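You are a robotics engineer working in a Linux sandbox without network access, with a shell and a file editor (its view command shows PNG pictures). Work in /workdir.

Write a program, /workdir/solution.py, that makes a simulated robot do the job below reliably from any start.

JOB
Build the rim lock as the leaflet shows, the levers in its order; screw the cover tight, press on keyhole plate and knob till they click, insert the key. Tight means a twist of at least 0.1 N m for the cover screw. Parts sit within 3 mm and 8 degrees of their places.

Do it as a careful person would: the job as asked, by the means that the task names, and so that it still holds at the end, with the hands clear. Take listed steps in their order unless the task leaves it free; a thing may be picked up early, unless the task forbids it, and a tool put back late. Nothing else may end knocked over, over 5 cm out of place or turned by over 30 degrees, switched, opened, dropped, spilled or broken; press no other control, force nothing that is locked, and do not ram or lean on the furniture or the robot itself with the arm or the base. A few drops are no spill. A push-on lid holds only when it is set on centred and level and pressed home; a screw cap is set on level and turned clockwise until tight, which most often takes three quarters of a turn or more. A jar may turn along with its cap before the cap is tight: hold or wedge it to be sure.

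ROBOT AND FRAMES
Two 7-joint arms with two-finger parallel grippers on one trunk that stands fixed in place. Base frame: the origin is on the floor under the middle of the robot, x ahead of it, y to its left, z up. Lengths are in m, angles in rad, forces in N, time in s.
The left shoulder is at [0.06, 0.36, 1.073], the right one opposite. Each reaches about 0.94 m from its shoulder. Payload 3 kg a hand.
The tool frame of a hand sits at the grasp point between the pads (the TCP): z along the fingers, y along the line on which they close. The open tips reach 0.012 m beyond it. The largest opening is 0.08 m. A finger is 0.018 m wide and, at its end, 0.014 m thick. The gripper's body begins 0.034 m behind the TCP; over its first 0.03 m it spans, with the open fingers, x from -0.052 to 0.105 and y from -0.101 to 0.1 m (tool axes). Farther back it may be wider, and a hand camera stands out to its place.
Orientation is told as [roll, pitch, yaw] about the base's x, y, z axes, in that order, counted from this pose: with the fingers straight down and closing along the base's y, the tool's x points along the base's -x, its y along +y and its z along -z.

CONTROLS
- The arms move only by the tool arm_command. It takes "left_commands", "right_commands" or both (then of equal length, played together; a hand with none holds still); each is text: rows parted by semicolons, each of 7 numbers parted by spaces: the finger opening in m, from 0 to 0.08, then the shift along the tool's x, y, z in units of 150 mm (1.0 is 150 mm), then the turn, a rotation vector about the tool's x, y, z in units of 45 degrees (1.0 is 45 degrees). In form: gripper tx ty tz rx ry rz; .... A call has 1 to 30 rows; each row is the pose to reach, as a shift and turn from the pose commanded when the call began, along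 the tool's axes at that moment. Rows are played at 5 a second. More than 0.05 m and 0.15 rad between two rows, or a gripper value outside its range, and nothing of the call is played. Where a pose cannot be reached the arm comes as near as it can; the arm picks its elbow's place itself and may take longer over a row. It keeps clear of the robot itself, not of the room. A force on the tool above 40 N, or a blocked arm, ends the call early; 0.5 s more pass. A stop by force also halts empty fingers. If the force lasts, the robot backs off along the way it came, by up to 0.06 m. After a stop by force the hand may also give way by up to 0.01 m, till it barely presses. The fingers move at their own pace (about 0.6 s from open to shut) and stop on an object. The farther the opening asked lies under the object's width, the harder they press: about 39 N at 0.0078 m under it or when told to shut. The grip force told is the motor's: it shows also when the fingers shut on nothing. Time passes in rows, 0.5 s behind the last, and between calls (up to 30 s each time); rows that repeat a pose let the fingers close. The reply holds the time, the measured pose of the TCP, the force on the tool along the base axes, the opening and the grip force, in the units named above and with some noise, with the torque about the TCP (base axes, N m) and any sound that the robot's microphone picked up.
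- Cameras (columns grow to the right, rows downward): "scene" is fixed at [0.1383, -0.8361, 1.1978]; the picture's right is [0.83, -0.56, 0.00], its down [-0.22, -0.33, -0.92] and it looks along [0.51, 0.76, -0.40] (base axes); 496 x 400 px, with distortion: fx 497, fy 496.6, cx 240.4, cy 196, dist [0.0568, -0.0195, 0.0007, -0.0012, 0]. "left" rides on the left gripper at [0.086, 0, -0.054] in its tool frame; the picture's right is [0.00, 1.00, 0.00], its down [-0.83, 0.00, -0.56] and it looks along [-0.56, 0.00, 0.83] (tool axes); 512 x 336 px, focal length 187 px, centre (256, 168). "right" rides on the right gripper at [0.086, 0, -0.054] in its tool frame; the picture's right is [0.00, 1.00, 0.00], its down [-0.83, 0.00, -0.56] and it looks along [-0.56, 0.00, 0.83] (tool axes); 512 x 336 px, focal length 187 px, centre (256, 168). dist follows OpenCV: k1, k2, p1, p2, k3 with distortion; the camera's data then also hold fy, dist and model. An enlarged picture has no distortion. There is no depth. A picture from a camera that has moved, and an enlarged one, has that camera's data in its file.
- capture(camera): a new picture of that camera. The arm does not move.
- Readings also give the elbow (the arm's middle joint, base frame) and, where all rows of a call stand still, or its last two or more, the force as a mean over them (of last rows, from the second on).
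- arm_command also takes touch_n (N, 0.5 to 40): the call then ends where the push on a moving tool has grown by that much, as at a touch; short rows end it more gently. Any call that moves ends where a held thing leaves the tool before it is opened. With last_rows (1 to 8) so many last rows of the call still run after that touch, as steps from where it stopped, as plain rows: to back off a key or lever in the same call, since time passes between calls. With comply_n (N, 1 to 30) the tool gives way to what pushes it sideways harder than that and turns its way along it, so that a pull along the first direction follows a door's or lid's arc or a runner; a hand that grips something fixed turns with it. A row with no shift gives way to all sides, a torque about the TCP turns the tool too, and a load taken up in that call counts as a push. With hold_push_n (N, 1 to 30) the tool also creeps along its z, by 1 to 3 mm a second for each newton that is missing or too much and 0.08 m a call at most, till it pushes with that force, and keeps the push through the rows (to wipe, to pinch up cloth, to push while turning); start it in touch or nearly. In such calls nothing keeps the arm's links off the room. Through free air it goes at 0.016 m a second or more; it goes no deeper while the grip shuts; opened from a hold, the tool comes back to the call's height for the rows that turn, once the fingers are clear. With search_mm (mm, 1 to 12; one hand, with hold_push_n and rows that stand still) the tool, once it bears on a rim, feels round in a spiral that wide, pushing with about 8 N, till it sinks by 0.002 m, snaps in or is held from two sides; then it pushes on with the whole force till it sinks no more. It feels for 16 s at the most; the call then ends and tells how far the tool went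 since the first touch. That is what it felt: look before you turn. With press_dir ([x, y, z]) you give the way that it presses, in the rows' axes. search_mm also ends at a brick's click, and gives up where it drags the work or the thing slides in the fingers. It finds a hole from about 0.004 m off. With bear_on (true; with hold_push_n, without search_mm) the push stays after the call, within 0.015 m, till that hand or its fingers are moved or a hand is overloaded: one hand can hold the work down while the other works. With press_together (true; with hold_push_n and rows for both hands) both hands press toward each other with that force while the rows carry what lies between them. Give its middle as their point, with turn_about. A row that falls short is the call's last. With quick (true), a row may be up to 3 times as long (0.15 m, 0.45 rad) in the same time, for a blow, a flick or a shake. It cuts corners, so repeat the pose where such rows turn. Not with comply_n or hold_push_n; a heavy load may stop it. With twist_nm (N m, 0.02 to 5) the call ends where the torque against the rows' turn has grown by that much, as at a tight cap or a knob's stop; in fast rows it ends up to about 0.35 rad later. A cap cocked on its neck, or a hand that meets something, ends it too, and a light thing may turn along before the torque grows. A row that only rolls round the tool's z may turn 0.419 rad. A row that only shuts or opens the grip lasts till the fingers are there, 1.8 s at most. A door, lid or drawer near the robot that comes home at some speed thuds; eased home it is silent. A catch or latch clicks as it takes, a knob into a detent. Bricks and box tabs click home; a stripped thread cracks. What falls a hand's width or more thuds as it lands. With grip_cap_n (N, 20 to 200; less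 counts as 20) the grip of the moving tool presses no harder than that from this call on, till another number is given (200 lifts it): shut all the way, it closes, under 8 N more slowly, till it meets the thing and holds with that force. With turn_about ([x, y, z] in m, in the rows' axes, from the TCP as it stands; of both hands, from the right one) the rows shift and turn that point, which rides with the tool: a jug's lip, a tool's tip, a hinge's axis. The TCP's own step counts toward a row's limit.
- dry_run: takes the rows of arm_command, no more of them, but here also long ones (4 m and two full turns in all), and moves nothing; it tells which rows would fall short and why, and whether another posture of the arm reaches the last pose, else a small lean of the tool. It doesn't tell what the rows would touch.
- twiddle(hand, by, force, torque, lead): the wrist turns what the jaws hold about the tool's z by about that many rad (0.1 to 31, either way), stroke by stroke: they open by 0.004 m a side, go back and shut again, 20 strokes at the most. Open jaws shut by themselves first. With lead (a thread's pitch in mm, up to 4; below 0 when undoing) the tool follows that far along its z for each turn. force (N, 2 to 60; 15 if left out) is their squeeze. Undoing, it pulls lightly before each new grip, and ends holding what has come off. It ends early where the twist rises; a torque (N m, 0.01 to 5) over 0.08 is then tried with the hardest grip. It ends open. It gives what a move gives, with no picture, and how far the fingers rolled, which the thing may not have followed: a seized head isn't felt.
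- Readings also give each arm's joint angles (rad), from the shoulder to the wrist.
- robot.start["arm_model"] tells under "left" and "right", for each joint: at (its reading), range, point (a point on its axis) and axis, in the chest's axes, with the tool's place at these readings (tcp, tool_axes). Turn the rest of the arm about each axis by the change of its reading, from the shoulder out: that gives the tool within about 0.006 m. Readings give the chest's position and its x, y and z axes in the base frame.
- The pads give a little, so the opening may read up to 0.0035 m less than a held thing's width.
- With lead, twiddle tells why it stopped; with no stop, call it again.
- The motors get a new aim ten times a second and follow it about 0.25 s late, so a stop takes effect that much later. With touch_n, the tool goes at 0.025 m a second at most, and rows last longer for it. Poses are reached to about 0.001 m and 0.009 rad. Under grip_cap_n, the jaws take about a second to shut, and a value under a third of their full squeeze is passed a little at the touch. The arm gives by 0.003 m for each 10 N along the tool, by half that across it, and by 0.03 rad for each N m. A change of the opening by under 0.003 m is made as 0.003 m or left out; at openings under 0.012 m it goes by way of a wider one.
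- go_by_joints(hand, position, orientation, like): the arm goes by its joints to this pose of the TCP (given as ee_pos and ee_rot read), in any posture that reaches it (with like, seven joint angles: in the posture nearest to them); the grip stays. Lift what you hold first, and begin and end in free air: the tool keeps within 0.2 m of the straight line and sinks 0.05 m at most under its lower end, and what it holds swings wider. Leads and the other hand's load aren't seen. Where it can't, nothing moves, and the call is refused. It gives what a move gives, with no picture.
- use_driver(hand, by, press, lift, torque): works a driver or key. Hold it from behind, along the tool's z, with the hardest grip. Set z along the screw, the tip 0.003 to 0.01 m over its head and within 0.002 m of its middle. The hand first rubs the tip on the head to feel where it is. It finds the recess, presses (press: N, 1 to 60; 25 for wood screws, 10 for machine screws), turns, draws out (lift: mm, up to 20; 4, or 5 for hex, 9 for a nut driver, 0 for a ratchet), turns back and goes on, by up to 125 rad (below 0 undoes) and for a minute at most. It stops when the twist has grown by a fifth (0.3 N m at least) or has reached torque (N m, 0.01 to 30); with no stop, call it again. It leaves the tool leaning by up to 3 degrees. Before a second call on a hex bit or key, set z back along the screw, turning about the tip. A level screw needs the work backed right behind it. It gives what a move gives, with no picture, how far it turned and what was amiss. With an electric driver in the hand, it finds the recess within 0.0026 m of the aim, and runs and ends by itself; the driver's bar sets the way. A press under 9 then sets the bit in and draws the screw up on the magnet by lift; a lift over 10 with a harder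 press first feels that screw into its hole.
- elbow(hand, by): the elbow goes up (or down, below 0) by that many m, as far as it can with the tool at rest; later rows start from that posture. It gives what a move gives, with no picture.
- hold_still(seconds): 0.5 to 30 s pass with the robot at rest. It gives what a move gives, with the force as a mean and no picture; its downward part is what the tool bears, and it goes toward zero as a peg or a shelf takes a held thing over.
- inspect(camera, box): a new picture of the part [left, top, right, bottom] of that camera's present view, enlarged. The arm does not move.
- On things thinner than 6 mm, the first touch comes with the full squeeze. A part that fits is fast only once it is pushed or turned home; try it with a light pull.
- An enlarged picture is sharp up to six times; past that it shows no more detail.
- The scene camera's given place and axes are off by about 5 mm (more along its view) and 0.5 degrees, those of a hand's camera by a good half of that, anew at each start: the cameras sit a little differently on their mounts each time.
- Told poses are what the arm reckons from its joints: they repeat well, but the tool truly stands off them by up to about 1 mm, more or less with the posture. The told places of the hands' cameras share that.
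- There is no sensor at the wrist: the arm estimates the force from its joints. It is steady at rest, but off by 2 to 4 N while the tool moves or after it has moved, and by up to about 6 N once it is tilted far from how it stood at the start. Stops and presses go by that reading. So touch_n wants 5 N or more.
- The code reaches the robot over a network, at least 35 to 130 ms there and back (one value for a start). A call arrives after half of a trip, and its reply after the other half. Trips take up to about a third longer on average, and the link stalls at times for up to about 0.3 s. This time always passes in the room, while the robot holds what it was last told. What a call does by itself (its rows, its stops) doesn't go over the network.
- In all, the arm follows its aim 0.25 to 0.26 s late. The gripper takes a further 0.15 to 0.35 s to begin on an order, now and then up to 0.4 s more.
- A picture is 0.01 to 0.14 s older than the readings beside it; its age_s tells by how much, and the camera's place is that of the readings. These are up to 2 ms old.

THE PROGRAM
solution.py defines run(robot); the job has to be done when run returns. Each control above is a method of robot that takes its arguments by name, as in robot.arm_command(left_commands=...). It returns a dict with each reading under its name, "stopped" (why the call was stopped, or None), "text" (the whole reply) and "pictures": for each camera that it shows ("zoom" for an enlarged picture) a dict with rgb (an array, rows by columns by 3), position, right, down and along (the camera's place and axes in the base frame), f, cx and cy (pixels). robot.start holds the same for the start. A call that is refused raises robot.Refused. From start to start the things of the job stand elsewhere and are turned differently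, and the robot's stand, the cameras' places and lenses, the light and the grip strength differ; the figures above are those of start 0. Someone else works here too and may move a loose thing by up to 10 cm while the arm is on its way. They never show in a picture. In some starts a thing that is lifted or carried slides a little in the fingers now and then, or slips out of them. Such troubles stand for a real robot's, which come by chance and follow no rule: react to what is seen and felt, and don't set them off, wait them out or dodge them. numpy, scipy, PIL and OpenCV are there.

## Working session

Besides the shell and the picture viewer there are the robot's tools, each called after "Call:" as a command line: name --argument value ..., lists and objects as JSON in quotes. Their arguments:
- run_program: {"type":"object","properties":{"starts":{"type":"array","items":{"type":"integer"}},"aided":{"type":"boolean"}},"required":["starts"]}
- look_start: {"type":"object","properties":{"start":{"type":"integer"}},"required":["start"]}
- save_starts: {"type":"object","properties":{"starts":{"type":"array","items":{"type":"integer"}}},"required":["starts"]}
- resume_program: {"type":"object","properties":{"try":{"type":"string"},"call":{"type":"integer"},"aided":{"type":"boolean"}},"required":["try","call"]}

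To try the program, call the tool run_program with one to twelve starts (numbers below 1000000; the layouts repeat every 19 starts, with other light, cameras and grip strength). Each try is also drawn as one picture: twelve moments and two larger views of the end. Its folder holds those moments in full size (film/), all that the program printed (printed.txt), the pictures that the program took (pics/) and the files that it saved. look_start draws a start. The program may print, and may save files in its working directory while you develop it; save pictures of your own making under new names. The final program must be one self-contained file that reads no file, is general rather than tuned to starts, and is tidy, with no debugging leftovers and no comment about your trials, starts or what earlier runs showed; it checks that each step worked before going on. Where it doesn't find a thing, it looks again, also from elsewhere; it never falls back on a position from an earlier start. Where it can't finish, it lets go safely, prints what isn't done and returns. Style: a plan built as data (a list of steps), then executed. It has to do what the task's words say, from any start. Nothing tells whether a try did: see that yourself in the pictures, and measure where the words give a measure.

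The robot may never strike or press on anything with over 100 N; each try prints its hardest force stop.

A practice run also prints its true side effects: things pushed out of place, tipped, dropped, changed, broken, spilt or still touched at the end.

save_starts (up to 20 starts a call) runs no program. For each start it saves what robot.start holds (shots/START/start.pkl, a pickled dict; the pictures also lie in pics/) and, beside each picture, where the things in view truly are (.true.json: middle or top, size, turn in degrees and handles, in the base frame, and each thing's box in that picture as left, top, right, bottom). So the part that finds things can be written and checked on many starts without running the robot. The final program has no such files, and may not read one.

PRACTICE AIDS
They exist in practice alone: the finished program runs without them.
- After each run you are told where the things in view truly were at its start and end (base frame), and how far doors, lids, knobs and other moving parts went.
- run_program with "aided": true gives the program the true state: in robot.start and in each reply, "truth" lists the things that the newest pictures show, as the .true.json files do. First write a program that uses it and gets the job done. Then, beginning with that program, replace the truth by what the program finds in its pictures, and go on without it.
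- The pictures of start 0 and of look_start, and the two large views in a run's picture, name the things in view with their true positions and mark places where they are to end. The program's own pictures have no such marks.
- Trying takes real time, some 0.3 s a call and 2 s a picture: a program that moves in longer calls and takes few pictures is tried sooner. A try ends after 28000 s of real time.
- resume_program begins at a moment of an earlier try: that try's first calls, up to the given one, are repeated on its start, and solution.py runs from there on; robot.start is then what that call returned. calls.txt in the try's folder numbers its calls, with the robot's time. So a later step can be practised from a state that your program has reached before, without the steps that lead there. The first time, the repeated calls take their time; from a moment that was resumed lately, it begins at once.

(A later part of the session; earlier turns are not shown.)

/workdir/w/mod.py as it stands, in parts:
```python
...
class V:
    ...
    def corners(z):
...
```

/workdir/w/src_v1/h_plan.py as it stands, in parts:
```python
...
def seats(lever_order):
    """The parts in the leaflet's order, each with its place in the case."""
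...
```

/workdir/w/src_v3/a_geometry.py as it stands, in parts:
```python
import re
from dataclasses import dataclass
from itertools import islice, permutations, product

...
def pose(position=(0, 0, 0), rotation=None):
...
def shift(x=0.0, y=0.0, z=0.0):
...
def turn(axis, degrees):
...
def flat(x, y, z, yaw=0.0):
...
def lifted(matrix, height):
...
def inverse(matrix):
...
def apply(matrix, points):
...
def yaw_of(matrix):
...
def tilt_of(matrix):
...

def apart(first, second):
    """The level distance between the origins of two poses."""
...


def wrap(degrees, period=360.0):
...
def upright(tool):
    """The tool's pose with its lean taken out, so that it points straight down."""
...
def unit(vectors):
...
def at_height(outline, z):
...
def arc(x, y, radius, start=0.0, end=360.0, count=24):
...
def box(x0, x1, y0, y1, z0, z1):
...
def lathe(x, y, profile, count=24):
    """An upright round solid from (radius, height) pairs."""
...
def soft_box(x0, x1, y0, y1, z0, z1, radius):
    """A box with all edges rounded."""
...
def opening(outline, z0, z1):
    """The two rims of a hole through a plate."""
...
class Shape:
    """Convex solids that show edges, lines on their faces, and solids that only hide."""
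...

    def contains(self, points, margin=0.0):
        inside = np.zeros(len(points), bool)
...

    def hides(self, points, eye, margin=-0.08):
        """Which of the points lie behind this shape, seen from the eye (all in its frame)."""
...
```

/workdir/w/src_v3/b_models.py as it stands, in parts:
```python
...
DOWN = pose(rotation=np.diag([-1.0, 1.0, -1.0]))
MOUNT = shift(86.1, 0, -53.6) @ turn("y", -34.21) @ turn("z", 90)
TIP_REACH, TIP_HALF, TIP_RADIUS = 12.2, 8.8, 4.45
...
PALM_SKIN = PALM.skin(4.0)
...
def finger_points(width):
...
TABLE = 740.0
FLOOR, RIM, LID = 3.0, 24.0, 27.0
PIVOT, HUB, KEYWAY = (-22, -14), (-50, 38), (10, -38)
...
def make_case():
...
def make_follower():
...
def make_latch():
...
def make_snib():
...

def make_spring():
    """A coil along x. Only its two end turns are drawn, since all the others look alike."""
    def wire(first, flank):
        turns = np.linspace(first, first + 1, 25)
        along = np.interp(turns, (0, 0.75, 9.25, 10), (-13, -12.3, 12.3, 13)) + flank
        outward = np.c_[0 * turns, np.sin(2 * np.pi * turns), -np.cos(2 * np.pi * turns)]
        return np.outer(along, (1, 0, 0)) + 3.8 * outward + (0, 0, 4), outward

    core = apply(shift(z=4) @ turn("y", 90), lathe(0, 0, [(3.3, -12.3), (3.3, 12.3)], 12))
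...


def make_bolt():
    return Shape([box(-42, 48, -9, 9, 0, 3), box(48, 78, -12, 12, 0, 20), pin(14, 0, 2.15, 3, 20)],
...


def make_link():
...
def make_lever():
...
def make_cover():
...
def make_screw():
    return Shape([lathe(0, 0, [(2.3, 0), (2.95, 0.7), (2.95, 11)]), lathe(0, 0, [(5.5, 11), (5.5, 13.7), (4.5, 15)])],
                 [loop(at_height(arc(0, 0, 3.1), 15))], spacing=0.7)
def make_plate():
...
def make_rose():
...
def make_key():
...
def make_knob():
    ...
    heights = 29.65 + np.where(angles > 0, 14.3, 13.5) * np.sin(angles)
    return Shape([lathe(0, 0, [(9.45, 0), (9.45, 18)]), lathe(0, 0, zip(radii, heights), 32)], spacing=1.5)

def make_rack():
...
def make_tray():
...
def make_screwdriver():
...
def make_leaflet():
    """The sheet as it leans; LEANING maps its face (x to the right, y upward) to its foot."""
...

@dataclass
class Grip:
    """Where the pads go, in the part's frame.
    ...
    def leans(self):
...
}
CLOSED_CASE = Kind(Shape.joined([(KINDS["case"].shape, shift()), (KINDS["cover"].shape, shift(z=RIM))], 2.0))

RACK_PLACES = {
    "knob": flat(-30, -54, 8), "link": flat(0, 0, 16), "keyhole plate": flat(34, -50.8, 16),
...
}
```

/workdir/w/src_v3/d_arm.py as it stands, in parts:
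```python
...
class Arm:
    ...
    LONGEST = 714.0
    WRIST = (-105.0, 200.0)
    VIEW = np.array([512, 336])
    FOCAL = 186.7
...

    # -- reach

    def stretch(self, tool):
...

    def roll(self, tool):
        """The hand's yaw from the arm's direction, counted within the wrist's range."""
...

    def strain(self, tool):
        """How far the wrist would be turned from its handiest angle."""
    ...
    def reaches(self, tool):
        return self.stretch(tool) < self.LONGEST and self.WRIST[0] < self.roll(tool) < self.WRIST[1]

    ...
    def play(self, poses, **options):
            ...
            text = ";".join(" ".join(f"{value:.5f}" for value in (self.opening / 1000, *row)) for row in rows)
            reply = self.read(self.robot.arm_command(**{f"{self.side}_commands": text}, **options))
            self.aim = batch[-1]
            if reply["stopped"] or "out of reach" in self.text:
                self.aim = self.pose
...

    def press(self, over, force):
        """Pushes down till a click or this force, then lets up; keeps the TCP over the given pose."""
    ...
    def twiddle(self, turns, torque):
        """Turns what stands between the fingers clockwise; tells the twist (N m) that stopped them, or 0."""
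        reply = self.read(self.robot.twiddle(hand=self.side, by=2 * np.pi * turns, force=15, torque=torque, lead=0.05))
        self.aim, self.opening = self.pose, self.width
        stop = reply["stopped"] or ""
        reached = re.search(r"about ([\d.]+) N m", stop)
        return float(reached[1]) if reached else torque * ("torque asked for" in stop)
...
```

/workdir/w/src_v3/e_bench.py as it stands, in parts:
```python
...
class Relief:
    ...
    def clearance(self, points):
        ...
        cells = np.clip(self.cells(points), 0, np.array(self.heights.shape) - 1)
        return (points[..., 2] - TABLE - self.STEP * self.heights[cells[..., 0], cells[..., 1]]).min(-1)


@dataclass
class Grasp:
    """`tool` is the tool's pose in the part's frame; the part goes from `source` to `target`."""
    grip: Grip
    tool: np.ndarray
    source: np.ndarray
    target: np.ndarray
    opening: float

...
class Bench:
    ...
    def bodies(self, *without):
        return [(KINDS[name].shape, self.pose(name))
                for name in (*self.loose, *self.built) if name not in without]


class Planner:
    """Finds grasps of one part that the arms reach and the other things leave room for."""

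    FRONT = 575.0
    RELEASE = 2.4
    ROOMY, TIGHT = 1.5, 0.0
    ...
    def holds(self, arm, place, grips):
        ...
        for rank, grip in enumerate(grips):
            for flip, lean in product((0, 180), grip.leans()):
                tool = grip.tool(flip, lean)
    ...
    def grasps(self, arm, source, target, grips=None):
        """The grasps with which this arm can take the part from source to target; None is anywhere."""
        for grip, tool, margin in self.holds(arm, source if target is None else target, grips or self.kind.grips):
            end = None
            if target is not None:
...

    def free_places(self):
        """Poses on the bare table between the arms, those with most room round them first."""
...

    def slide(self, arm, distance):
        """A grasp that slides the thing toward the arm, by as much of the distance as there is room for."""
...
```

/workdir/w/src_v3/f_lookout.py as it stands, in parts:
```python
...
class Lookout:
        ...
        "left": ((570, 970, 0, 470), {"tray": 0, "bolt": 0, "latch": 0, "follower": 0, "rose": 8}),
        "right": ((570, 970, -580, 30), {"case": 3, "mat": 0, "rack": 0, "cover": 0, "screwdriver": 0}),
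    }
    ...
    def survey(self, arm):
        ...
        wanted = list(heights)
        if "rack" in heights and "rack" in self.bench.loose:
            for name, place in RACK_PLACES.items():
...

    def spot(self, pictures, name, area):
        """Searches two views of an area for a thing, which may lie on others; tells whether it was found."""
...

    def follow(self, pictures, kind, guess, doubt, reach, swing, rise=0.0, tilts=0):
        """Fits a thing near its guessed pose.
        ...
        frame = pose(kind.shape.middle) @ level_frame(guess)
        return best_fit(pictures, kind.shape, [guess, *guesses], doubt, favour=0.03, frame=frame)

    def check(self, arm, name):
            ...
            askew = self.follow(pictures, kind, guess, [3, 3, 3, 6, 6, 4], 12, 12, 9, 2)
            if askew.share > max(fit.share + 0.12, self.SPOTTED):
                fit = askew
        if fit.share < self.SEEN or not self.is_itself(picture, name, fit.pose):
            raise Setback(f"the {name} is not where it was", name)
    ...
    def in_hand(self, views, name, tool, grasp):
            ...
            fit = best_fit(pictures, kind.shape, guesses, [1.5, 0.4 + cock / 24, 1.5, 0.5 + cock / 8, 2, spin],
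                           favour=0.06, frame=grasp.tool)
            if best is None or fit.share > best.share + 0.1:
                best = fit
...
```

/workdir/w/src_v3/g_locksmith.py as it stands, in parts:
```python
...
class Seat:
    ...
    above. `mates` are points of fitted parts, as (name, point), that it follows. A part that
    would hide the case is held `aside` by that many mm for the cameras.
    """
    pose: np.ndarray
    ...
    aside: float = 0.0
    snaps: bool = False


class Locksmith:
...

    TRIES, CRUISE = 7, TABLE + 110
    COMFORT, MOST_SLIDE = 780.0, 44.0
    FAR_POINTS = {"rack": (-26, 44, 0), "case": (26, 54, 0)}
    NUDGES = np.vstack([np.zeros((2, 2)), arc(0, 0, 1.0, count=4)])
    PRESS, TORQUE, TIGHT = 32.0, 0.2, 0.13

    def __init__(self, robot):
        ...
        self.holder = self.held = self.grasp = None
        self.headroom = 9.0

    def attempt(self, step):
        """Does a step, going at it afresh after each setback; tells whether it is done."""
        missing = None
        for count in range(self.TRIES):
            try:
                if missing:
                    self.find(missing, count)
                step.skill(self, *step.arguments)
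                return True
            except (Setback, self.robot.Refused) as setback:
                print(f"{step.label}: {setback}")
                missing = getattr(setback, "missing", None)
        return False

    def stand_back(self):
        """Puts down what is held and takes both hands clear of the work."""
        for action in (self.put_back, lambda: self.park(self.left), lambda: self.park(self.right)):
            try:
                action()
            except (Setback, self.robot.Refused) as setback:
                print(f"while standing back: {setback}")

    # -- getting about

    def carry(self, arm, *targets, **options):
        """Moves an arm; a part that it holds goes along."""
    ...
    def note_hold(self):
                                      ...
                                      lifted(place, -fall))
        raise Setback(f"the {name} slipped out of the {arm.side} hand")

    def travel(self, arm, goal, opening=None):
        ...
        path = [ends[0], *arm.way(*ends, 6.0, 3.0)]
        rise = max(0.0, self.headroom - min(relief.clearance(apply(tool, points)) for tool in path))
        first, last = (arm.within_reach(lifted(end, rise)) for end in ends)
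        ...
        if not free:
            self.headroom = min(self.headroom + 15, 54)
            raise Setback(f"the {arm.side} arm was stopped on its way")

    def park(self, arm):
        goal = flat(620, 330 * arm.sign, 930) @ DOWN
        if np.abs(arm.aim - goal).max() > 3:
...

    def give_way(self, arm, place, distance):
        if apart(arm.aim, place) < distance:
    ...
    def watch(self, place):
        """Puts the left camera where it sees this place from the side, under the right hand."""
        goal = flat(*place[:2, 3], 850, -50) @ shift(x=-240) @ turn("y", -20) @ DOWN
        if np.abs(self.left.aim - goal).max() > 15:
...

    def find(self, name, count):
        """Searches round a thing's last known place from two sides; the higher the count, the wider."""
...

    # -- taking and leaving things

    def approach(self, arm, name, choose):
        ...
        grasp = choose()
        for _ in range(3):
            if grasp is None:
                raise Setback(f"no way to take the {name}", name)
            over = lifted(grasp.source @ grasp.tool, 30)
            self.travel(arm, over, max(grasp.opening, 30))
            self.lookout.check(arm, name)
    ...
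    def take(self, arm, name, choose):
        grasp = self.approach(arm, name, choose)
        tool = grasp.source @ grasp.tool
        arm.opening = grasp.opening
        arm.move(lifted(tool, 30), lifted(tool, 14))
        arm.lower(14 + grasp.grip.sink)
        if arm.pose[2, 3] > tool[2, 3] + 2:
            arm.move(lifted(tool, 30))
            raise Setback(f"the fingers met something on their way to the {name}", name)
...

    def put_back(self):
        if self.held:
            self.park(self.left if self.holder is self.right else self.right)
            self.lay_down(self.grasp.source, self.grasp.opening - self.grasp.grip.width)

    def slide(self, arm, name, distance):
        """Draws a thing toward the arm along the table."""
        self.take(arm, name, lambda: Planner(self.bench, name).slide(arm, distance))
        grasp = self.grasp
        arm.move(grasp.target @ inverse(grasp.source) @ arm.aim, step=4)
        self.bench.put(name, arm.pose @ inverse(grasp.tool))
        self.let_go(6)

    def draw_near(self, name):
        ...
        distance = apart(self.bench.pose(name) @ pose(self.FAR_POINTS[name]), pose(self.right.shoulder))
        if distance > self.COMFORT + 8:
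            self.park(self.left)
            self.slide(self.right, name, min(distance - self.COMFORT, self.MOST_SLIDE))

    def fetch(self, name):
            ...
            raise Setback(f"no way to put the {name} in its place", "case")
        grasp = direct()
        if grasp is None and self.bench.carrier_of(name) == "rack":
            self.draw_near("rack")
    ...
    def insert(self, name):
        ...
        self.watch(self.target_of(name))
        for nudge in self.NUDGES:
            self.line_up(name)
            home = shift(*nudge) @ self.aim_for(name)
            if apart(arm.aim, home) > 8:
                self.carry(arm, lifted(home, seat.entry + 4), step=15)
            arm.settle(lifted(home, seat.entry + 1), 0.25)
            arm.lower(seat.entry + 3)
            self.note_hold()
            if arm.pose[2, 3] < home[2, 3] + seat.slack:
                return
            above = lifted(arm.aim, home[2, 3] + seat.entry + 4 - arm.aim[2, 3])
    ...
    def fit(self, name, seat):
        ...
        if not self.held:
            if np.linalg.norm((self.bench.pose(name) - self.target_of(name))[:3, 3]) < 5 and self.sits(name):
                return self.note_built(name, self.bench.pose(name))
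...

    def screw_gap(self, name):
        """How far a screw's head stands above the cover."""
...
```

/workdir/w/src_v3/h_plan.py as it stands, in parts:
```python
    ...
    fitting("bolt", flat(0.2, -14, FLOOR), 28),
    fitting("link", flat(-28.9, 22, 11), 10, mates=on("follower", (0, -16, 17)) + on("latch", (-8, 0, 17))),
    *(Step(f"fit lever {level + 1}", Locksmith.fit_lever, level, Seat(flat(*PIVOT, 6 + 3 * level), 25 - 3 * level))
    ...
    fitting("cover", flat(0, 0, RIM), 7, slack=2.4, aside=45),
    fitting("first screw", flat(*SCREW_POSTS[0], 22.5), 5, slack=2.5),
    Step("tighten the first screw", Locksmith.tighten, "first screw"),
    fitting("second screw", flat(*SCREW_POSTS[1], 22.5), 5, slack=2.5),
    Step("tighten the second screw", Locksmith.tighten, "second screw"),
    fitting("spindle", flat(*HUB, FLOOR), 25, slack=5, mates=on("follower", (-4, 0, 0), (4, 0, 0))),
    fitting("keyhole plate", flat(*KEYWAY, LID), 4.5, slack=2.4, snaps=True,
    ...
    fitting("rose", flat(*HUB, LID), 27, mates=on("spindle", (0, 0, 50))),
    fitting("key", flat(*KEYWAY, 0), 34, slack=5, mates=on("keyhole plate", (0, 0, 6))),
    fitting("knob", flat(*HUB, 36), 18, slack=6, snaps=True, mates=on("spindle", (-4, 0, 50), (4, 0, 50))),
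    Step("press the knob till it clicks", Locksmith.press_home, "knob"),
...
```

```bash
cd /workdir/src; python3 - <<'E'
import re
def sub(f,*pairs):
    s=open(f).read()
    for a,b in pairs:
        assert s.count(a)==1,(f,s.count(a),a)
        s=s.replace(a,b)
    open(f,'w').write(s)
def between(f,a,b,new):
    s=open(f).read(); i=s.index(a); j=s.index(b,i) if b else len(s); open(f,'w').write(s[:i]+new+s[j:])
open('/workdir/w/ed.py','w').write('''def sub(f,*pairs):
    f='/workdir/src/'+f; s=open(f).read()
    for a,b in pairs:
        assert s.count(a)==1,(f,s.count(a),a)
        s=s.replace(a,b)
    open(f,'w').write(s)
def between(f,a,b,new):
    f='/workdir/src/'+f; s=open(f).read(); i=s.index(a); j=s.index(b,i) if b else len(s); open(f,'w').write(s[:i]+new+s[j:])
''')
sub('a_geometry.py',("import dataclass\n","import dataclass, field\n"),
("def apart(first, second):",'''def is_toppled(matrix):
    return tilt_of(matrix) > 50


def apart(first, second):'''),
("    def contains(self, points, margin=0.0):",'''    def bottom(self, place):
        """The height of the lowest corner."""
        return apply(place, self.corners)[:, 2].min()

    def contains(self, points, margin=0.0):'''))
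between('b_models.py','def make_spring():','def make_bolt','''def make_spring():
    """The coil as a tube along x."""
    lying = shift(z=4) @ turn("y", 90)
    rims = [(apply(lying, rim), apply(turn("y", 90), facing)) for rim, facing in opening(arc(0, 0, 2.95), -13, 13)]
    return Shape([apply(lying, lathe(0, 0, [(3.9, -13), (3.9, 13)]))], rims, spacing=0.7)


''')
sub('b_models.py',("[(2.3, 0), (2.95, 0.7), (2.95, 11)]","[(1.5, 0), (2.95, 1.5), (2.95, 11)]"),
("    return Shape([lathe(0, 0, [(9.45, 0), (9.45, 18)]), lathe(0, 0, zip(radii, heights), 32)], spacing=1.5)",
'''    return Shape([lathe(0, 0, [(9.45, 0), (9.45, 18)]), lathe(0, 0, [(9.4, 14), (12.5, 18)]),
                  lathe(0, 0, zip(radii, heights), 32)], spacing=1.5)'''))
between('b_models.py','@dataclass\nclass Grip:','CLOSED_CASE =','''def up_to(degrees):
    return range(-degrees, degrees + 1, 3)


@dataclass
class Grip:
    """Where the pads go on a part that lies in the pose `rest`.

    They close along the direction `across` (degrees), reach down to the height `tips` and are
    centred on (x, y) at the height `level`; the hand takes one of the `leans`.
    On a thin part they `sink` so much deeper, unless they meet what it lies on.
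    """
    x: float
    y: float
    across: float
    width: float
    tips: float
    level: float
    leans: tuple = up_to(21)
    round: bool = False
    sink: float = 0.0
    rest: np.ndarray = field(default_factory=pose)

    def tool(self, flip, lean):
        """The tool's pose in the part's frame; it leans about the closing direction, camera up."""
        angle, depth = np.radians(max(abs(lean), 1e-6)), self.level - self.tips
        chord = min(2 * TIP_HALF / np.cos(angle), 2 * depth / np.sin(2 * angle))
        side = 1 if lean >= 0 else -1
        corner = side * (chord / 2 - depth * np.tan(angle))
        return (inverse(self.rest) @ flat(self.x, self.y, self.tips, self.across - 90 + flip) @ DOWN
                @ shift(x=-corner) @ turn("y", lean) @ shift(side * TIP_HALF, 0, -TIP_REACH))

    def toppled(self, rest):
        """The like grips on the part as it lies in another pose."""
        closing = (rest @ turn("z", self.across))[:3, 0]
        if self.round and tilt_of(rest) < 160:
            closing = unit(np.cross(rest[:3, 2], (0, 0, 1)))
        if abs(closing[2]) > 0.3:
            return []
        across, grips = np.degrees(np.arctan2(closing[1], closing[0])), []
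        for rise in (0, 2, 4):
            x, y, level = apply(rest, (self.x, self.y, self.level + rise))
            grips += [Grip(x, y, across, self.width, tips, level, range(-42, 13, 3), self.round, rest=rest)
                      for tips in sorted({max(level - depth, 0.6) for depth in (9, 7, 5)})]
        return grips


@dataclass
class Kind:
    """A kind of thing, carried by its `grips` and slid by its `handles`.

    It looks alike every `period` degrees of yaw (0: at any yaw). It may topple onto its `sides`,
    given as (tilt, spin), where the `spares` serve as grips too. A `vague` shape lets false
    poses score that much more than the true one.
    """
    shape: Shape
    period: float = 360.0
    grips: tuple = ()
    handles: tuple = ()
    sides: tuple = ()
    spares: tuple = ()
    shows_yaw: bool = True
    stands: bool = True
    vague: float = 0.0

    def height(self):
        return self.shape.corners[:, 2].max()

    def grounded(self, place):
        return lifted(place, -self.shape.bottom(place))

    def rests(self):
        """The poses in which it may lie on the plane z = 0, the upright one first."""
        return [pose(), *(self.grounded(turn("x", tilt) @ turn("z", spin)) for tilt, spin in self.sides)]

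    def grips_at(self, place):
        if not is_toppled(place):
            return self.grips
        return [side for grip in (*self.grips, *self.spares) for side in grip.toppled(self.grounded(place))]

    def alike(self, place):
        """The poses that are the same as this one."""
        return [place @ turn("z", yaw) for yaw in np.arange(0, 360, 360 if is_toppled(place) else self.period or 15)]

    def nearest(self, place, other):
        """Of the poses that are the same as this one, the one that is turned most like the other."""
        angle = yaw_of(inverse(place) @ other)
        return place @ turn("z", self.period * round(angle / self.period) if self.period else angle)


def round_pin(x, width, tips, level):
    return tuple(Grip(x, 0, across, width, tips, level, up_to(33), round=True) for across in range(0, 180, 15))


LEVER_COLOURS = ("red", "yellow", "green", "blue", "white")
LEVER = Kind(make_lever(), 360, (Grip(20, 0, 90, 26, 0.6, 3, up_to(6), sink=1.8),))
SCREW = Kind(make_screw(), 0, (Grip(0, 0, 0, 11, 11.4, 14, up_to(9), round=True, sink=1.5),),
             sides=((75, 0), (180, 0)), shows_yaw=False, stands=False)
KINDS = {
    "case": Kind(make_case(), handles=tuple(Grip(x, -54.5, 90, 3, 12, 20) for x in (12, -8, -28))),
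    "follower": Kind(make_follower(), 360, (Grip(0, 0, 0, 18, 9, 16, round=True),),
                     sides=((90, 75), (90, -75), (180, 0))),
    "latch": Kind(make_latch(), 360, (Grip(69.5, 3.5, 0, 39, 9, 16),),
                  (Grip(69.5, 0, 0, 39, 4, 14, up_to(33)), *round_pin(-8, 4, 8.7, 16)), ((90, 0), (90, 172.6))),
    "snib": Kind(make_snib(), 360, (Grip(0, 0, 90, 20, 10, 16), Grip(0, -11, 0, 16, 10, 16)),
                 sides=((90, 0), (90, 90), (90, 180), (90, 270)), spares=(Grip(0, 0, 0, 16.4, 10, 16),)),
    "spring": Kind(make_spring(), 180, (Grip(0, 0, 90, 8, 1.5, 5.3, (-18, 18)),), vague=0.1),
    "bolt": Kind(make_bolt(), 360, (Grip(63, 0, 0, 30, 6, 15),), round_pin(14, 4.3, 4.5, 15), ((90, 0), (90, 180))),
    "link": Kind(make_link(), 180, (Grip(0, 0, 90, 12, -1.5, 3, up_to(9)),
                                    Grip(0, 0, 90, 12, 0.6, 4, up_to(9), sink=1.5))),
    **{f"{colour} lever": LEVER for colour in LEVER_COLOURS},
    "cover": Kind(make_cover(), 360, (Grip(0, 3.35, 90, 13.5, 4, 10), Grip(10, 3.35, 0, 48, 4, 10))),
    "first screw": SCREW,
    "second screw": SCREW,
    "spindle": Kind(Shape([soft_box(-4, 4, -4, 4, 0, 50, 0.6)]), 90, (Grip(0, 0, 0, 8, 36, 43),),
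                    sides=((90, 0),), stands=False),
    "keyhole plate": Kind(make_plate(), 360, (Grip(0, 0, 0, 28, 1.2, 5, up_to(12)),
                                              Grip(0, -3, 90, 28, 1.2, 5, up_to(12)))),
    "rose": Kind(make_rose(), 0, (Grip(0, 0, 0, 34, 0.8, 5, up_to(12), round=True),), shows_yaw=False),
    "key": Kind(make_key(), 360, (Grip(0, 0, 0, 4.5, 54, 63),), sides=((90, 90), (90, 270)),
                spares=(Grip(0, 0, 90, 26, 54, 62),), stands=False),
    "knob": Kind(make_knob(), 90, (Grip(0, 0, 0, 46, 21.3, 30, round=True),), sides=((64, 0), (180, 0)),
                 shows_yaw=False),
    "rack": Kind(make_rack(), handles=(Grip(0, -182, 90, 24, 11, 17),)),
    "tray": Kind(make_tray(), 180),
    "mat": Kind(Shape([box(-104, 104, -81, 81, 0, 3)], spacing=2.0), 180),
    "screwdriver": Kind(make_screwdriver()),
    "leaflet": Kind(make_leaflet()),
}
''')
between('d_arm.py','    def roll(self, tool):','    def strain','''    def forearm(self, tool):
        """The way that the forearm would point, with the elbow up."""
        stretch = np.clip(self.stretch(tool), 300, self.LONGEST)
        dip = np.arccos((393 ** 2 + stretch ** 2 - 326 ** 2) / (2 * 393 * stretch))
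        return unit(unit(tool[:3, 3] - 207 * tool[:3, 2] - self.shoulder) - (0, 0, np.tan(dip)))

    def roll(self, tool):
        """The hand's turn from the forearm's direction, counted within the wrist's range."""
        x, y, _ = self.forearm(tool) @ tool[:3, :3]
        middle = np.mean(self.WRIST)
        return wrap(self.sign * np.degrees(np.arctan2(y, -x)) - middle) + middle

''')
sub('d_arm.py',("        return self.stretch(tool) < self.LONGEST and self.WRIST[0] < self.roll(tool) < self.WRIST[1]",
'''        return (self.stretch(tool) < self.LONGEST and self.WRIST[0] < self.roll(tool) < self.WRIST[1]
                and self.forearm(tool) @ tool[:3, 2] < self.STRAIGHTEST)'''),
("    WRIST = (-105.0, 200.0)\n","    WRIST, STRAIGHTEST = (-105.0, 200.0), np.cos(np.radians(30))\n"),
("    # -- reach\n",'''    def order(self, control, **arguments):
        """Calls one of the robot's controls; tells why it was stopped, if it was."""
        try:
            return self.read(control(**arguments))["stopped"]
        except self.robot.Refused as refusal:
            self.read(self.robot.hold_still(seconds=0.5))
            self.text = str(refusal)
            return self.text

    # -- reach
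'''),
('''            reply = self.read(self.robot.arm_command(**{f"{self.side}_commands": text}, **options))
''','''            stopped = self.order(self.robot.arm_command, **{f"{self.side}_commands": text}, **options)
'''),('if reply["stopped"] or "out of reach"','if stopped or "out of reach"'),
('''        reply = self.read(self.robot.twiddle(hand=self.side, by=2 * np.pi * turns, force=15, torque=torque, lead=0.05))
        self.aim, self.opening = self.pose, self.width
        stop = reply["stopped"] or ""
''','''        stop = self.order(self.robot.twiddle, hand=self.side, by=2 * np.pi * turns, force=60, torque=torque,
                          lead=0.05) or ""
        self.aim, self.opening = self.pose, self.width
'''),
("    def press(self, over, force):",'''    def wiggle(self):
        """Circles with a light push till what is held sinks off a rim, then goes down till it bears again."""
        start, height = self.aim, self.pose[2, 3]
        for nudge in arc(0, 0, 1.2, count=4):
            self.play(2 * [shift(*nudge, -1.8) @ start])
            if self.pose[2, 3] < height - 1:
                break
        else:
            self.play([lifted(start, -1.8), start, start])
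        self.lower(4, 5)

    def press(self, over, force):'''))
E
cd ../w; python3 - <<'E'
from st import *
w=Locksmith(FR)
for a in (w.left,w.right):
  for yaw in (0,40,-70,150):
    for ln in (0,20,-20):
        t=flat(750,-100,780,yaw)@DOWN@turn('y',ln); ah=t[:3,3]-a.shoulder; y=yaw-np.degrees(np.arctan2(ah[1],ah[0]))
        print(a.side[0],yaw,ln,round(wrap(-a.sign*y-47.5)+47.5),round(a.roll(t)),round(np.degrees(np.arccos(a.forearm(t)@t[:3,2]))),end=' | ')
    print()
E
```

```text
l 0 0 -34 -34 78 | l 0 20 -34 -30 95 | l 0 -20 -34 -43 55 | 
l 40 0 -74 -74 78 | l 40 20 -74 -66 85 | l 40 -20 -74 -84 74 | 
l -70 0 36 36 78 | l -70 20 36 33 94 | l -70 -20 36 46 56 | 
l 150 0 176 176 78 | l 150 20 176 175 48 | l 150 -20 176 177 98 | 
r 0 0 -21 -21 62 | r 0 20 -21 -18 96 | r 0 -20 -21 -32 36 | 
r 40 0 19 19 62 | r 40 20 19 17 96 | r 40 -20 19 30 36 | 
r -70 0 -91 -91 62 | r -70 20 -91 -75 66 | r -70 -20 -91 -106 66 | 
r 150 0 129 129 62 | r 150 20 129 111 47 | r 150 -20 129 136 86 | 
```

```bash
cd /workdir/w; python3 - <<'E'
from ed import *
sub('d_arm.py',('''        return (self.stretch(tool) < self.LONGEST and self.WRIST[0] < self.roll(tool) < self.WRIST[1]
                and self.forearm(tool) @ tool[:3, 2] < self.STRAIGHTEST)''',
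'''        """Whether the arm gets there, without flipping its wrist for a lean."""
        return (self.stretch(tool) < self.LONGEST and self.WRIST[0] < self.roll(tool) < self.WRIST[1]
                and abs(self.roll(tool) - self.roll(upright(tool))) < 60)'''),
("    WRIST, STRAIGHTEST = (-105.0, 200.0), np.cos(np.radians(30))\n","    WRIST = (-105.0, 200.0)\n"))

sub('e_bench.py',('''self.heights[cells[..., 0], cells[..., 1]]).min(-1)
''','''self.heights[cells[..., 0], cells[..., 1]]).min(-1)

    def settled(self, shape, place, way=(0, 0, 1)):
        """The pose moved along the way till the shape rests on what is under it; None if it can't lie there."""
        gaps = self.clearance(apply(place, shape.points)[:, None, None] + at_height(arc(0, 0, 1, count=4), 0)[:, None])
        gaps = gaps.max(1)
        near = gaps[gaps > -5]
        if len(near) < 0.7 * len(gaps) or near.min() > 6:
            return None
        return pose(-near.min() * np.divide(way, way[2])) @ place
'''),
('''        return [(KINDS[name].shape, self.pose(name))
                for name in (*self.loose, *self.built) if name not in without]
''','''        return [(KINDS[name].shape, self.pose(name))
                for name in (*self.loose, *self.built) if name not in without]

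    def ground_of(self, name):
        """The relief of all that this thing might lie on."""
        return Relief(self.bodies(name, *self.load_of(name)), 0.0)
'''),
("for flip, lean in product((0, 180), grip.leans()):","for flip, lean in product((0, 180), grip.leans):"),
('''        for grip, tool, margin in self.holds(arm, source if target is None else target, grips or self.kind.grips):
''','''        if grips is None:
            grips = self.kind.grips if source is None else self.kind.grips_at(source)
        place = next(place for place in (target, source, self.MIDDLE) if place is not None)
        for grip, tool, margin in self.holds(arm, place, grips):
'''),
("    FRONT = 575.0\n","    FRONT, MIDDLE = 575.0, flat(680, 20, TABLE)\n"))
between('e_bench.py','    def free_places(self):','    def slide(self','''    def suits(self, grasp, rest):
        """Whether a hand that holds the part so could leave it on a bare table in this resting pose."""
        fingers, palm = (apply(grasp.tool, points) for points in (finger_points(grasp.grip.width + 3), PALM_SKIN))
        return (apply(rest, fingers)[:, 2].min() > 0.3 and apply(rest, palm)[:, 2].min() > 2.6
                and not self.kind.shape.hides(fingers, apply(inverse(rest), (0, 0, 1e4))).any())

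    def free_places(self, rest):
        """Poses on the bare table between the arms, those with most room round them first."""
        relief, shape = self.reliefs[3.0], self.kind.shape
        room = relief.cell * cv2.distanceTransform((relief.heights == 0).astype(np.uint8), cv2.DIST_L2, 3)
        outline, shifts = shape.points[::1 + len(shape.points) // 80], grid((90, 10), (120, 10))
        ranked = []
        for yaw in range(-180, 180, 15) if self.kind.period or is_toppled(rest) else [0]:
            place = self.MIDDLE @ turn("z", yaw) @ shift(*-apply(rest, shape.middle)[:2]) @ rest
            points = apply(place, outline) + shifts[:, None]
            cells = relief.cells(points)
            gaps = np.minimum(room[cells[..., 0], cells[..., 1]], points[..., 0] - self.FRONT).min(1)
            ranked += [(min(gap, 30) - 0.03 * np.linalg.norm(move) - 0.03 * abs(wrap(yaw + 90)), move, place)
                       for gap, move in zip(gaps, shifts) if gap > 3]
        return [pose(move) @ place for _, move, place in sorted(ranked, key=lambda row: -row[0])[:1500]]

    def free_place(self, arm, grasp, places, taker=None, taking=()):
        """The first of the places where the arm can leave the part, for one of the `taking` grasps if given."""
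        for place in places:
            place = self.easiest(arm, place, grasp.tool, [grasp.grip.width + 12], self.ROOMY)
            if place is not None and (not taking or any(
                    self.easiest(taker, place, other.tool, [other.opening], self.ROOMY) is not None
                    for other in taking)):
                return place
        return None

    def hand_over(self, giver, taker, source, target, rest=pose()):
        """A grasp with which one arm lays the part in a resting pose where the other can take it further.

        That is to the target; a part that can stand is only stood upright if it rests on its side.
        """
        ends = [rest]
        if is_toppled(rest) and self.kind.stands:
            target, ends = None, [rest, pose()]
        elif not is_toppled(rest) and not self.kind.stands:
            return None
        taking = list(islice((grasp for grasp in self.grasps(taker, None, target, self.kind.grips_at(rest))
                              if all(self.suits(grasp, end) for end in ends)), 2))
        ends = [self.kind.grounded(source), rest] if is_toppled(source) else [rest]
        giving = (grasp for grasp in self.grasps(giver, source, None) if all(self.suits(grasp, end) for end in ends))
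        places = self.free_places(rest)
        for grasp in islice(giving, 6 if taking else 0):
            grasp.target = self.free_place(giver, grasp, places, taker, taking)
            if grasp.target is not None:
                return grasp
        return None

''')

sub('f_lookout.py',('{"case": 3, "mat": 0, "rack": 0,','{"case": 3, "rack": 0,'),
('''        if "rack" in heights and''','''        if "case" in self.bench.loose:
            self.bench.loose.setdefault("mat", lifted(self.bench.pose("case"), -3))
        if "rack" in heights and'''),
("doubt, favour=0.03, frame=frame)","doubt, favour=0.03 + kind.vague, frame=frame)"),
("favour=0.06, frame=grasp.tool)","favour=0.06 + kind.vague, frame=grasp.tool)"),
("fit.share > best.share + 0.1:","fit.share > best.share + 0.1 + kind.vague:"),
('''            if askew.share > max(fit.share + 0.12, self.SPOTTED):
                fit = askew
''','''            if askew.share > max(fit.share + 0.12 + kind.vague, self.SPOTTED):
                sight = picture.camera[:3, 3] - apply(askew.pose, kind.shape.middle)
                fit = self.at_rest(name, askew, sight)
'''))
between('f_lookout.py','    def spot(self','    def follow(self','''    def at_rest(self, name, fit, way=(0, 0, 1)):
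        """The fit set down on what is under it, if that is near."""
        place = self.bench.ground_of(name).settled(self.bench.kind(name).shape, fit.pose, way)
        return fit if place is None else Fit(place, fit.share, fit.count)

    def spot(self, pictures, name, area, likely=()):
        """The poses in which two views of an area show a thing, the clearest first.

        It may be in one of the `likely` poses, or anywhere else, also on other things or on its side.
        """
        kind, ground = self.bench.kind(name), self.bench.ground_of(name)
        shape, heights = kind.shape, TABLE + np.array((2, 14, 28) if kind.grips else (2,))
        twins = [self.bench.pose(other) for other in (*self.bench.loose, *self.bench.built)
                 if other != name and KINDS[other] is kind and name not in LEVERS]
        starts = []
        for picture in pictures:
            picture.blockers = picture.blockers[:2]
            for rough in search(picture, kind, area, heights, kind.rests(), count=12):
                sight = picture.camera[:3, 3] - apply(rough.pose, shape.middle)
                rises = TABLE + np.arange(-3, 40, 1.5) - shape.bottom(rough.pose)
                starts.append((rough.pose, np.outer(rises / sight[2], sight), False))
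        starts += [(place, grid((3, 1), (3, 1), (3, 1)), True) for place in likely]
        self.hide_behind_others(pictures, name)
        fits = []
        for start, shifts, is_likely in starts:
            fit = best_fit(pictures, shape, best_guesses(pictures, shape, [start], shifts, 1.5, 1), [5, 5, 5, 4, 4, 5],
                           reaches=(3, 2, 1.5, 1, 0.7, 0.6), frame=pose(shape.middle))
            place = fit.pose if is_likely else ground.settled(shape, fit.pose)
            if (place is not None and fit.share > self.SPOTTED and self.is_itself(pictures[0], name, fit.pose)
                    and all(apart(place, twin) > 6 for twin in twins)):
                fits.append((fit.score + 0.05 * is_likely, place))
        places = []
        for _, place in sorted(fits, key=lambda row: -row[0]):
            if all(np.abs(apply(place, shape.corners) - apply(other, shape.corners)).max() > 5 for other in places):
                places.append(place)
        return places

    def hide_behind_others(self, pictures, name):
        for picture in pictures:
            picture.blockers = picture.blockers[:2] + self.bench.bodies("mat", "leaflet", name,
                                                                        *self.bench.load_of(name))

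    def confirm(self, pictures, name, guess):
        """Fits a thing to close pictures from several sides."""
        self.hide_behind_others(pictures, name)
        return self.at_rest(name, self.follow(pictures, self.bench.kind(name), guess, [3, 3, 3, 5, 5, 5], 4, 6, 4))

''')

sub('g_locksmith.py',
('''    would hide the case is held `aside` by that many mm for the cameras.
''','''    would hide the case is held `aside` by that many mm for the cameras. One that might stay on
    the rim of its hole unnoticed is given a `wiggle`.
'''),("    snaps: bool = False\n","    snaps: bool = False\n    wiggle: bool = False\n"),
("    TRIES, CRUISE = 7, TABLE + 110\n","    CRUISE = TABLE + 110\n"),
("    NUDGES = np.vstack([np.zeros((2, 2)), arc(0, 0, 1.0, count=4)])\n",
 "    NUDGES = [(0, 0, 0), (0, 0, 0), (1, 0, 0), (0, 1, 0), (-1, 0, 0), (0, -1, 0)]\n    SPINS = 9 * [(0, 0, 9)]\n"),
("        self.headroom = 9.0\n","        self.stops = 0\n"),
("max(0.0, self.headroom - min(","max(0.0, 9 + 15 * min(self.stops, 3) - min("),
("            self.headroom = min(self.headroom + 15, 54)\n","            self.stops += 1\n"),
("goal = flat(620, 330 * arm.sign, 930) @ DOWN","goal = flat(580, 430 * arm.sign, 930) @ DOWN"),
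("@ shift(x=-240) @","@ shift(x=-240 - 30 * min(self.stops, 2)) @"),
('''        raise Setback(f"the {name} slipped out of the {arm.side} hand")''',
'''        near = apart(grasp.target, place) < 8
        raise Setback(f"the {name} slipped out of the {arm.side} hand", None if near else name)'''),
('''            over = lifted(grasp.source @ grasp.tool, 30)
''','''            tool = grasp.source @ grasp.tool
            over = lifted(tool, np.clip(68 + (tool - tool @ MOUNT)[2, 3], 30, 70))
'''),
("        if arm.pose[2, 3] > tool[2, 3] + 2:\n","        if arm.pose[2, 3] > tool[2, 3] + max(2, 0.35 * (grasp.grip.level - grasp.grip.tips)):\n"),
('''        if distance > self.COMFORT + 8:
            self.park(self.left)
            self.slide(self.right, name, min(distance - self.COMFORT, self.MOST_SLIDE))
''','''        distance = min(distance - self.COMFORT, self.MOST_SLIDE)
        if distance > 8 and Planner(self.bench, name).slide(self.right, distance):
            self.park(self.left)
            self.slide(self.right, name, distance)

    def turn_up(self, name):
        """Stands a toppled part upright on the table, or else lays it so that the right hand can right it."""
        for rest, arm in product(KINDS[name].rests(), (self.right, self.left)):
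            def choose():
                return Planner(self.bench, name).hand_over(arm, self.right, self.bench.pose(name),
                                                           self.target_of(name), rest)

            if tilt_of(rest) < 135 and choose():
                self.park(self.other(arm))
                self.take(arm, name, choose)
                return self.lay_down(self.grasp.target, 8)
        raise Setback(f"no way to right the {name}", name)
'''),
('''        grasp = direct()
        if grasp is None and''','''        for _ in range(3):
            if is_toppled(self.bench.pose(name)) and (KINDS[name].stands or direct() is None):
                self.turn_up(name)
        grasp = direct()
        if grasp is None and'''),
('''        for nudge in self.NUDGES:
            self.line_up(name)
            home = shift(*nudge) @ self.aim_for(name)
''','''        hides_yaw = KINDS[name].period and not KINDS[name].shows_yaw
        for x, y, spin in self.NUDGES + (self.SPINS if hides_yaw else []):
            self.grasp.tool = turn("z", spin) @ self.grasp.tool
            self.line_up(name)
            home = shift(x, y) @ self.aim_for(name)
'''),
('''            arm.lower(seat.entry + 3)
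''','''            arm.lower(seat.entry + 3)
            if seat.wiggle:
                arm.wiggle()
'''),
("[:3, 3]) < 5 and self.sits(name):","[:3, 3]) < 8 and self.sits(name):"),
)
between('g_locksmith.py','    def attempt(self','    # -- getting about','''    def attempt(self, step):
        """Does a step, going at it afresh after each setback; tells whether it is done."""
        missing, self.stops = None, 0
        for count in range(step.tries):
            try:
                self.make_room()
                if missing:
                    self.find(missing, count)
                step.skill(self, *step.arguments)
                return True
            except (Setback, self.robot.Refused) as setback:
                print(f"{step.label}: {setback}")
                missing = getattr(setback, "missing", None)
        return False

    def stand_back(self):
        """Puts down what is held and takes both hands clear of the work."""
        for action in (self.make_room, self.put_back, lambda: self.held and self.let_go(8),
                       lambda: self.park(self.left), lambda: self.park(self.right)):
            try:
                action()
            except (Setback, self.robot.Refused) as setback:
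                print(f"while standing back: {setback}")

''')
sub('g_locksmith.py',('''    def carry(self, arm,''','''    def other(self, arm):
        return self.left if arm is self.right else self.right

    def carry(self, arm,'''),
('''    def give_way(self''','''    def make_room(self):
        """Parks an arm that was in the other one's way."""
        for arm in (self.right, self.left):
            if "other arm" in arm.text:
                arm.text = ""
                self.park(self.other(arm))

    def give_way(self'''))
between('g_locksmith.py','    def find(self','    # -- taking and leaving','''    def circle(self, arm, point, height, back, swings):
        """Takes the arm to viewpoints round a point, one after the other."""
        heading = np.degrees(np.arctan2(*(point - arm.shoulder)[1::-1]))
        for swing in swings:
            viewpoint = flat(*point[:2], height, heading + swing) @ shift(x=-back) @ DOWN
            self.travel(arm, arm.within_reach(viewpoint), 80)
            yield

    def find(self, name, count):
        """Searches round a thing's last known place from two sides; the higher the count, the wider."""
        self.put_back()
        shape, last = KINDS[name].shape, self.bench.pose(name)
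        middle = apply(last, shape.middle)
        arm = self.left if middle[1] > 60 else self.right
        self.park(self.other(arm))
        reach = 100 + 20 * count + 0.7 * shape.radius
        area = (max(middle[0] - reach, 540), min(middle[0] + reach, 990), middle[1] - reach, middle[1] + reach)
        swings = (45, -15) if count % 2 else (-45, 15)
        pictures = [self.lookout.overview(arm, area)
                    for _ in self.circle(arm, middle, TABLE + 70 + reach, reach - 70, swings)]
        carrier = self.bench.carrier_of(name)
        for place in self.lookout.spot(pictures, carrier, area)[:1] if carrier else ():
            self.bench.put(carrier, place)
            if apart(last, self.bench.pose(name)) > 5:
                return
        fits = []
        for place in self.lookout.spot(pictures, name, area, self.likely_places(name))[:3]:
            pictures = [arm.look(apply(place, shape.corners), 8)
                        for _ in self.circle(arm, apply(place, shape.middle), self.CRUISE, 10, (-35, 35))]
            fits.append(self.lookout.confirm(pictures, name, place))
            if fits[-1].score > self.lookout.CLEAR:
                break
        best = max(fits, key=lambda fit: fit.score, default=None)
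        if best is None or best.share < self.lookout.SEEN:
            raise Setback(f"the {name} was not found", name)
        self.bench.put(name, best.pose)

    def likely_places(self, name):
        """Where a part is if it has dropped back into the rack or into its seat."""
        places = [self.bench.pose("rack") @ RACK_PLACES[name]] if name in RACK_PLACES else []
        return places + ([self.target_of(name)] if name in self.seats else [])

''')
between('g_locksmith.py','    def put_back(self','    def slide(self','''    def put_back(self):
        """Leaves the held part on the bare table if it stands there, else where it was taken."""
        if not self.held:
            return
        arm, grasp, planner = self.holder, self.grasp, Planner(self.bench, self.held)
        self.park(self.other(arm))
        place = None
        if planner.kind.stands and planner.suits(grasp, lifted(pose(), 0.5)):
            place = planner.free_place(arm, grasp, planner.free_places(pose()))
        self.lay_down(grasp.source if place is None else place, grasp.opening - grasp.grip.width)

''')
between('g_locksmith.py','    def screw_gap(self',None,'''    def head_gap(self, name):
        """How far a screw's head is known to stand above the cover."""
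        return self.bench.built[name][2, 3] + 11 - LID

    def measure_screw(self, name):
        place, seat = self.bench.pose(name), self.bench.built[name]
        views = self.look_at(place, apply(place, SCREW.shape.corners))
        fit = self.lookout.in_lock(views, name, self.bench.pose("case") @ shift(*seat[:2, 3], 19.5), 0.9, 4.5)
        if fit.share < self.lookout.SEEN:
            self.bench.loose[name] = self.bench.pose("case") @ self.bench.built.pop(name)
            raise Setback(f"the {name} does not show in its place", name)
        self.bench.built[name] = shift(*seat[:2, 3], (inverse(self.bench.pose("case")) @ fit.pose)[2, 3])

    def turn_screw(self, name):
        """Feels for the cover beside a screw and turns the screw from just above it; tells the twist that ended it."""
        arm, tool, twist = self.right, self.stand_over(name, LID), 0.0
        self.give_way(self.left, tool, 350)
        self.travel(arm, lifted(tool, 14), 19)
        arm.lower(17, 5)
        cover = arm.pose[2, 3] - tool[2, 3]
        if cover < 2.5:
            arm.settle(lifted(tool, cover + np.clip(self.head_gap(name) - 3.3, 0.8, 2.5)), 0.4, 3)
            twist = arm.twiddle(4.9, self.TORQUE)
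            arm.set_opening(max(arm.width, 16))
        arm.move(lifted(arm.aim, 30), step=8)
        return twist

    def tighten(self, name):
        """Turns a screw with the fingers till its head is on the cover and has twice stood the twist."""
        if name not in self.bench.built:
            self.fit(name, self.seats[name])
        firm = 0
        for _ in range(7):
            twist = self.turn_screw(name)
            self.measure_screw(name)
            firm += self.head_gap(name) < 0.7 and twist >= self.TIGHT
            if firm == 2:
                return
        raise Setback(f"the {name} did not get tight")
''')
sub('h_plan.py',('''*arguments):
        self.label, self.skill, self.arguments = label, skill, arguments''','''*arguments, tries=8):
        self.label, self.skill, self.arguments, self.tries = label, skill, arguments, tries'''),
("flat(-28.9, 22, 11)","flat(-28.9, 22, 11.4)"),
("SCREW_POSTS[0], 22.5), 5, slack=2.5)","SCREW_POSTS[0], 22.2), 5, slack=1.4, wiggle=True)"),
("SCREW_POSTS[1], 22.5), 5, slack=2.5)","SCREW_POSTS[1], 22.2), 5, slack=1.4, wiggle=True)"),
('Locksmith.tighten, "first screw")','Locksmith.tighten, "first screw", tries=3)'),
('Locksmith.tighten, "second screw")','Locksmith.tighten, "second screw", tries=3)'),
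('fitting("spindle", flat(*HUB, FLOOR), 25, slack=5','fitting("spindle", flat(*HUB, 3.8), 24, slack=4'),
('flat(*KEYWAY, 0), 34, slack=5','flat(*KEYWAY, 1), 33, slack=4'),
('flat(*HUB, 36), 18, slack=6','flat(*HUB, 36.8), 17.5, slack=5.5'))
E
cd ..; python3 build.py; awk 'length>120{print FILENAME": "FNR}' src/*.py
```

```text
2108 lines
src/g_locksmith.py: 311
```

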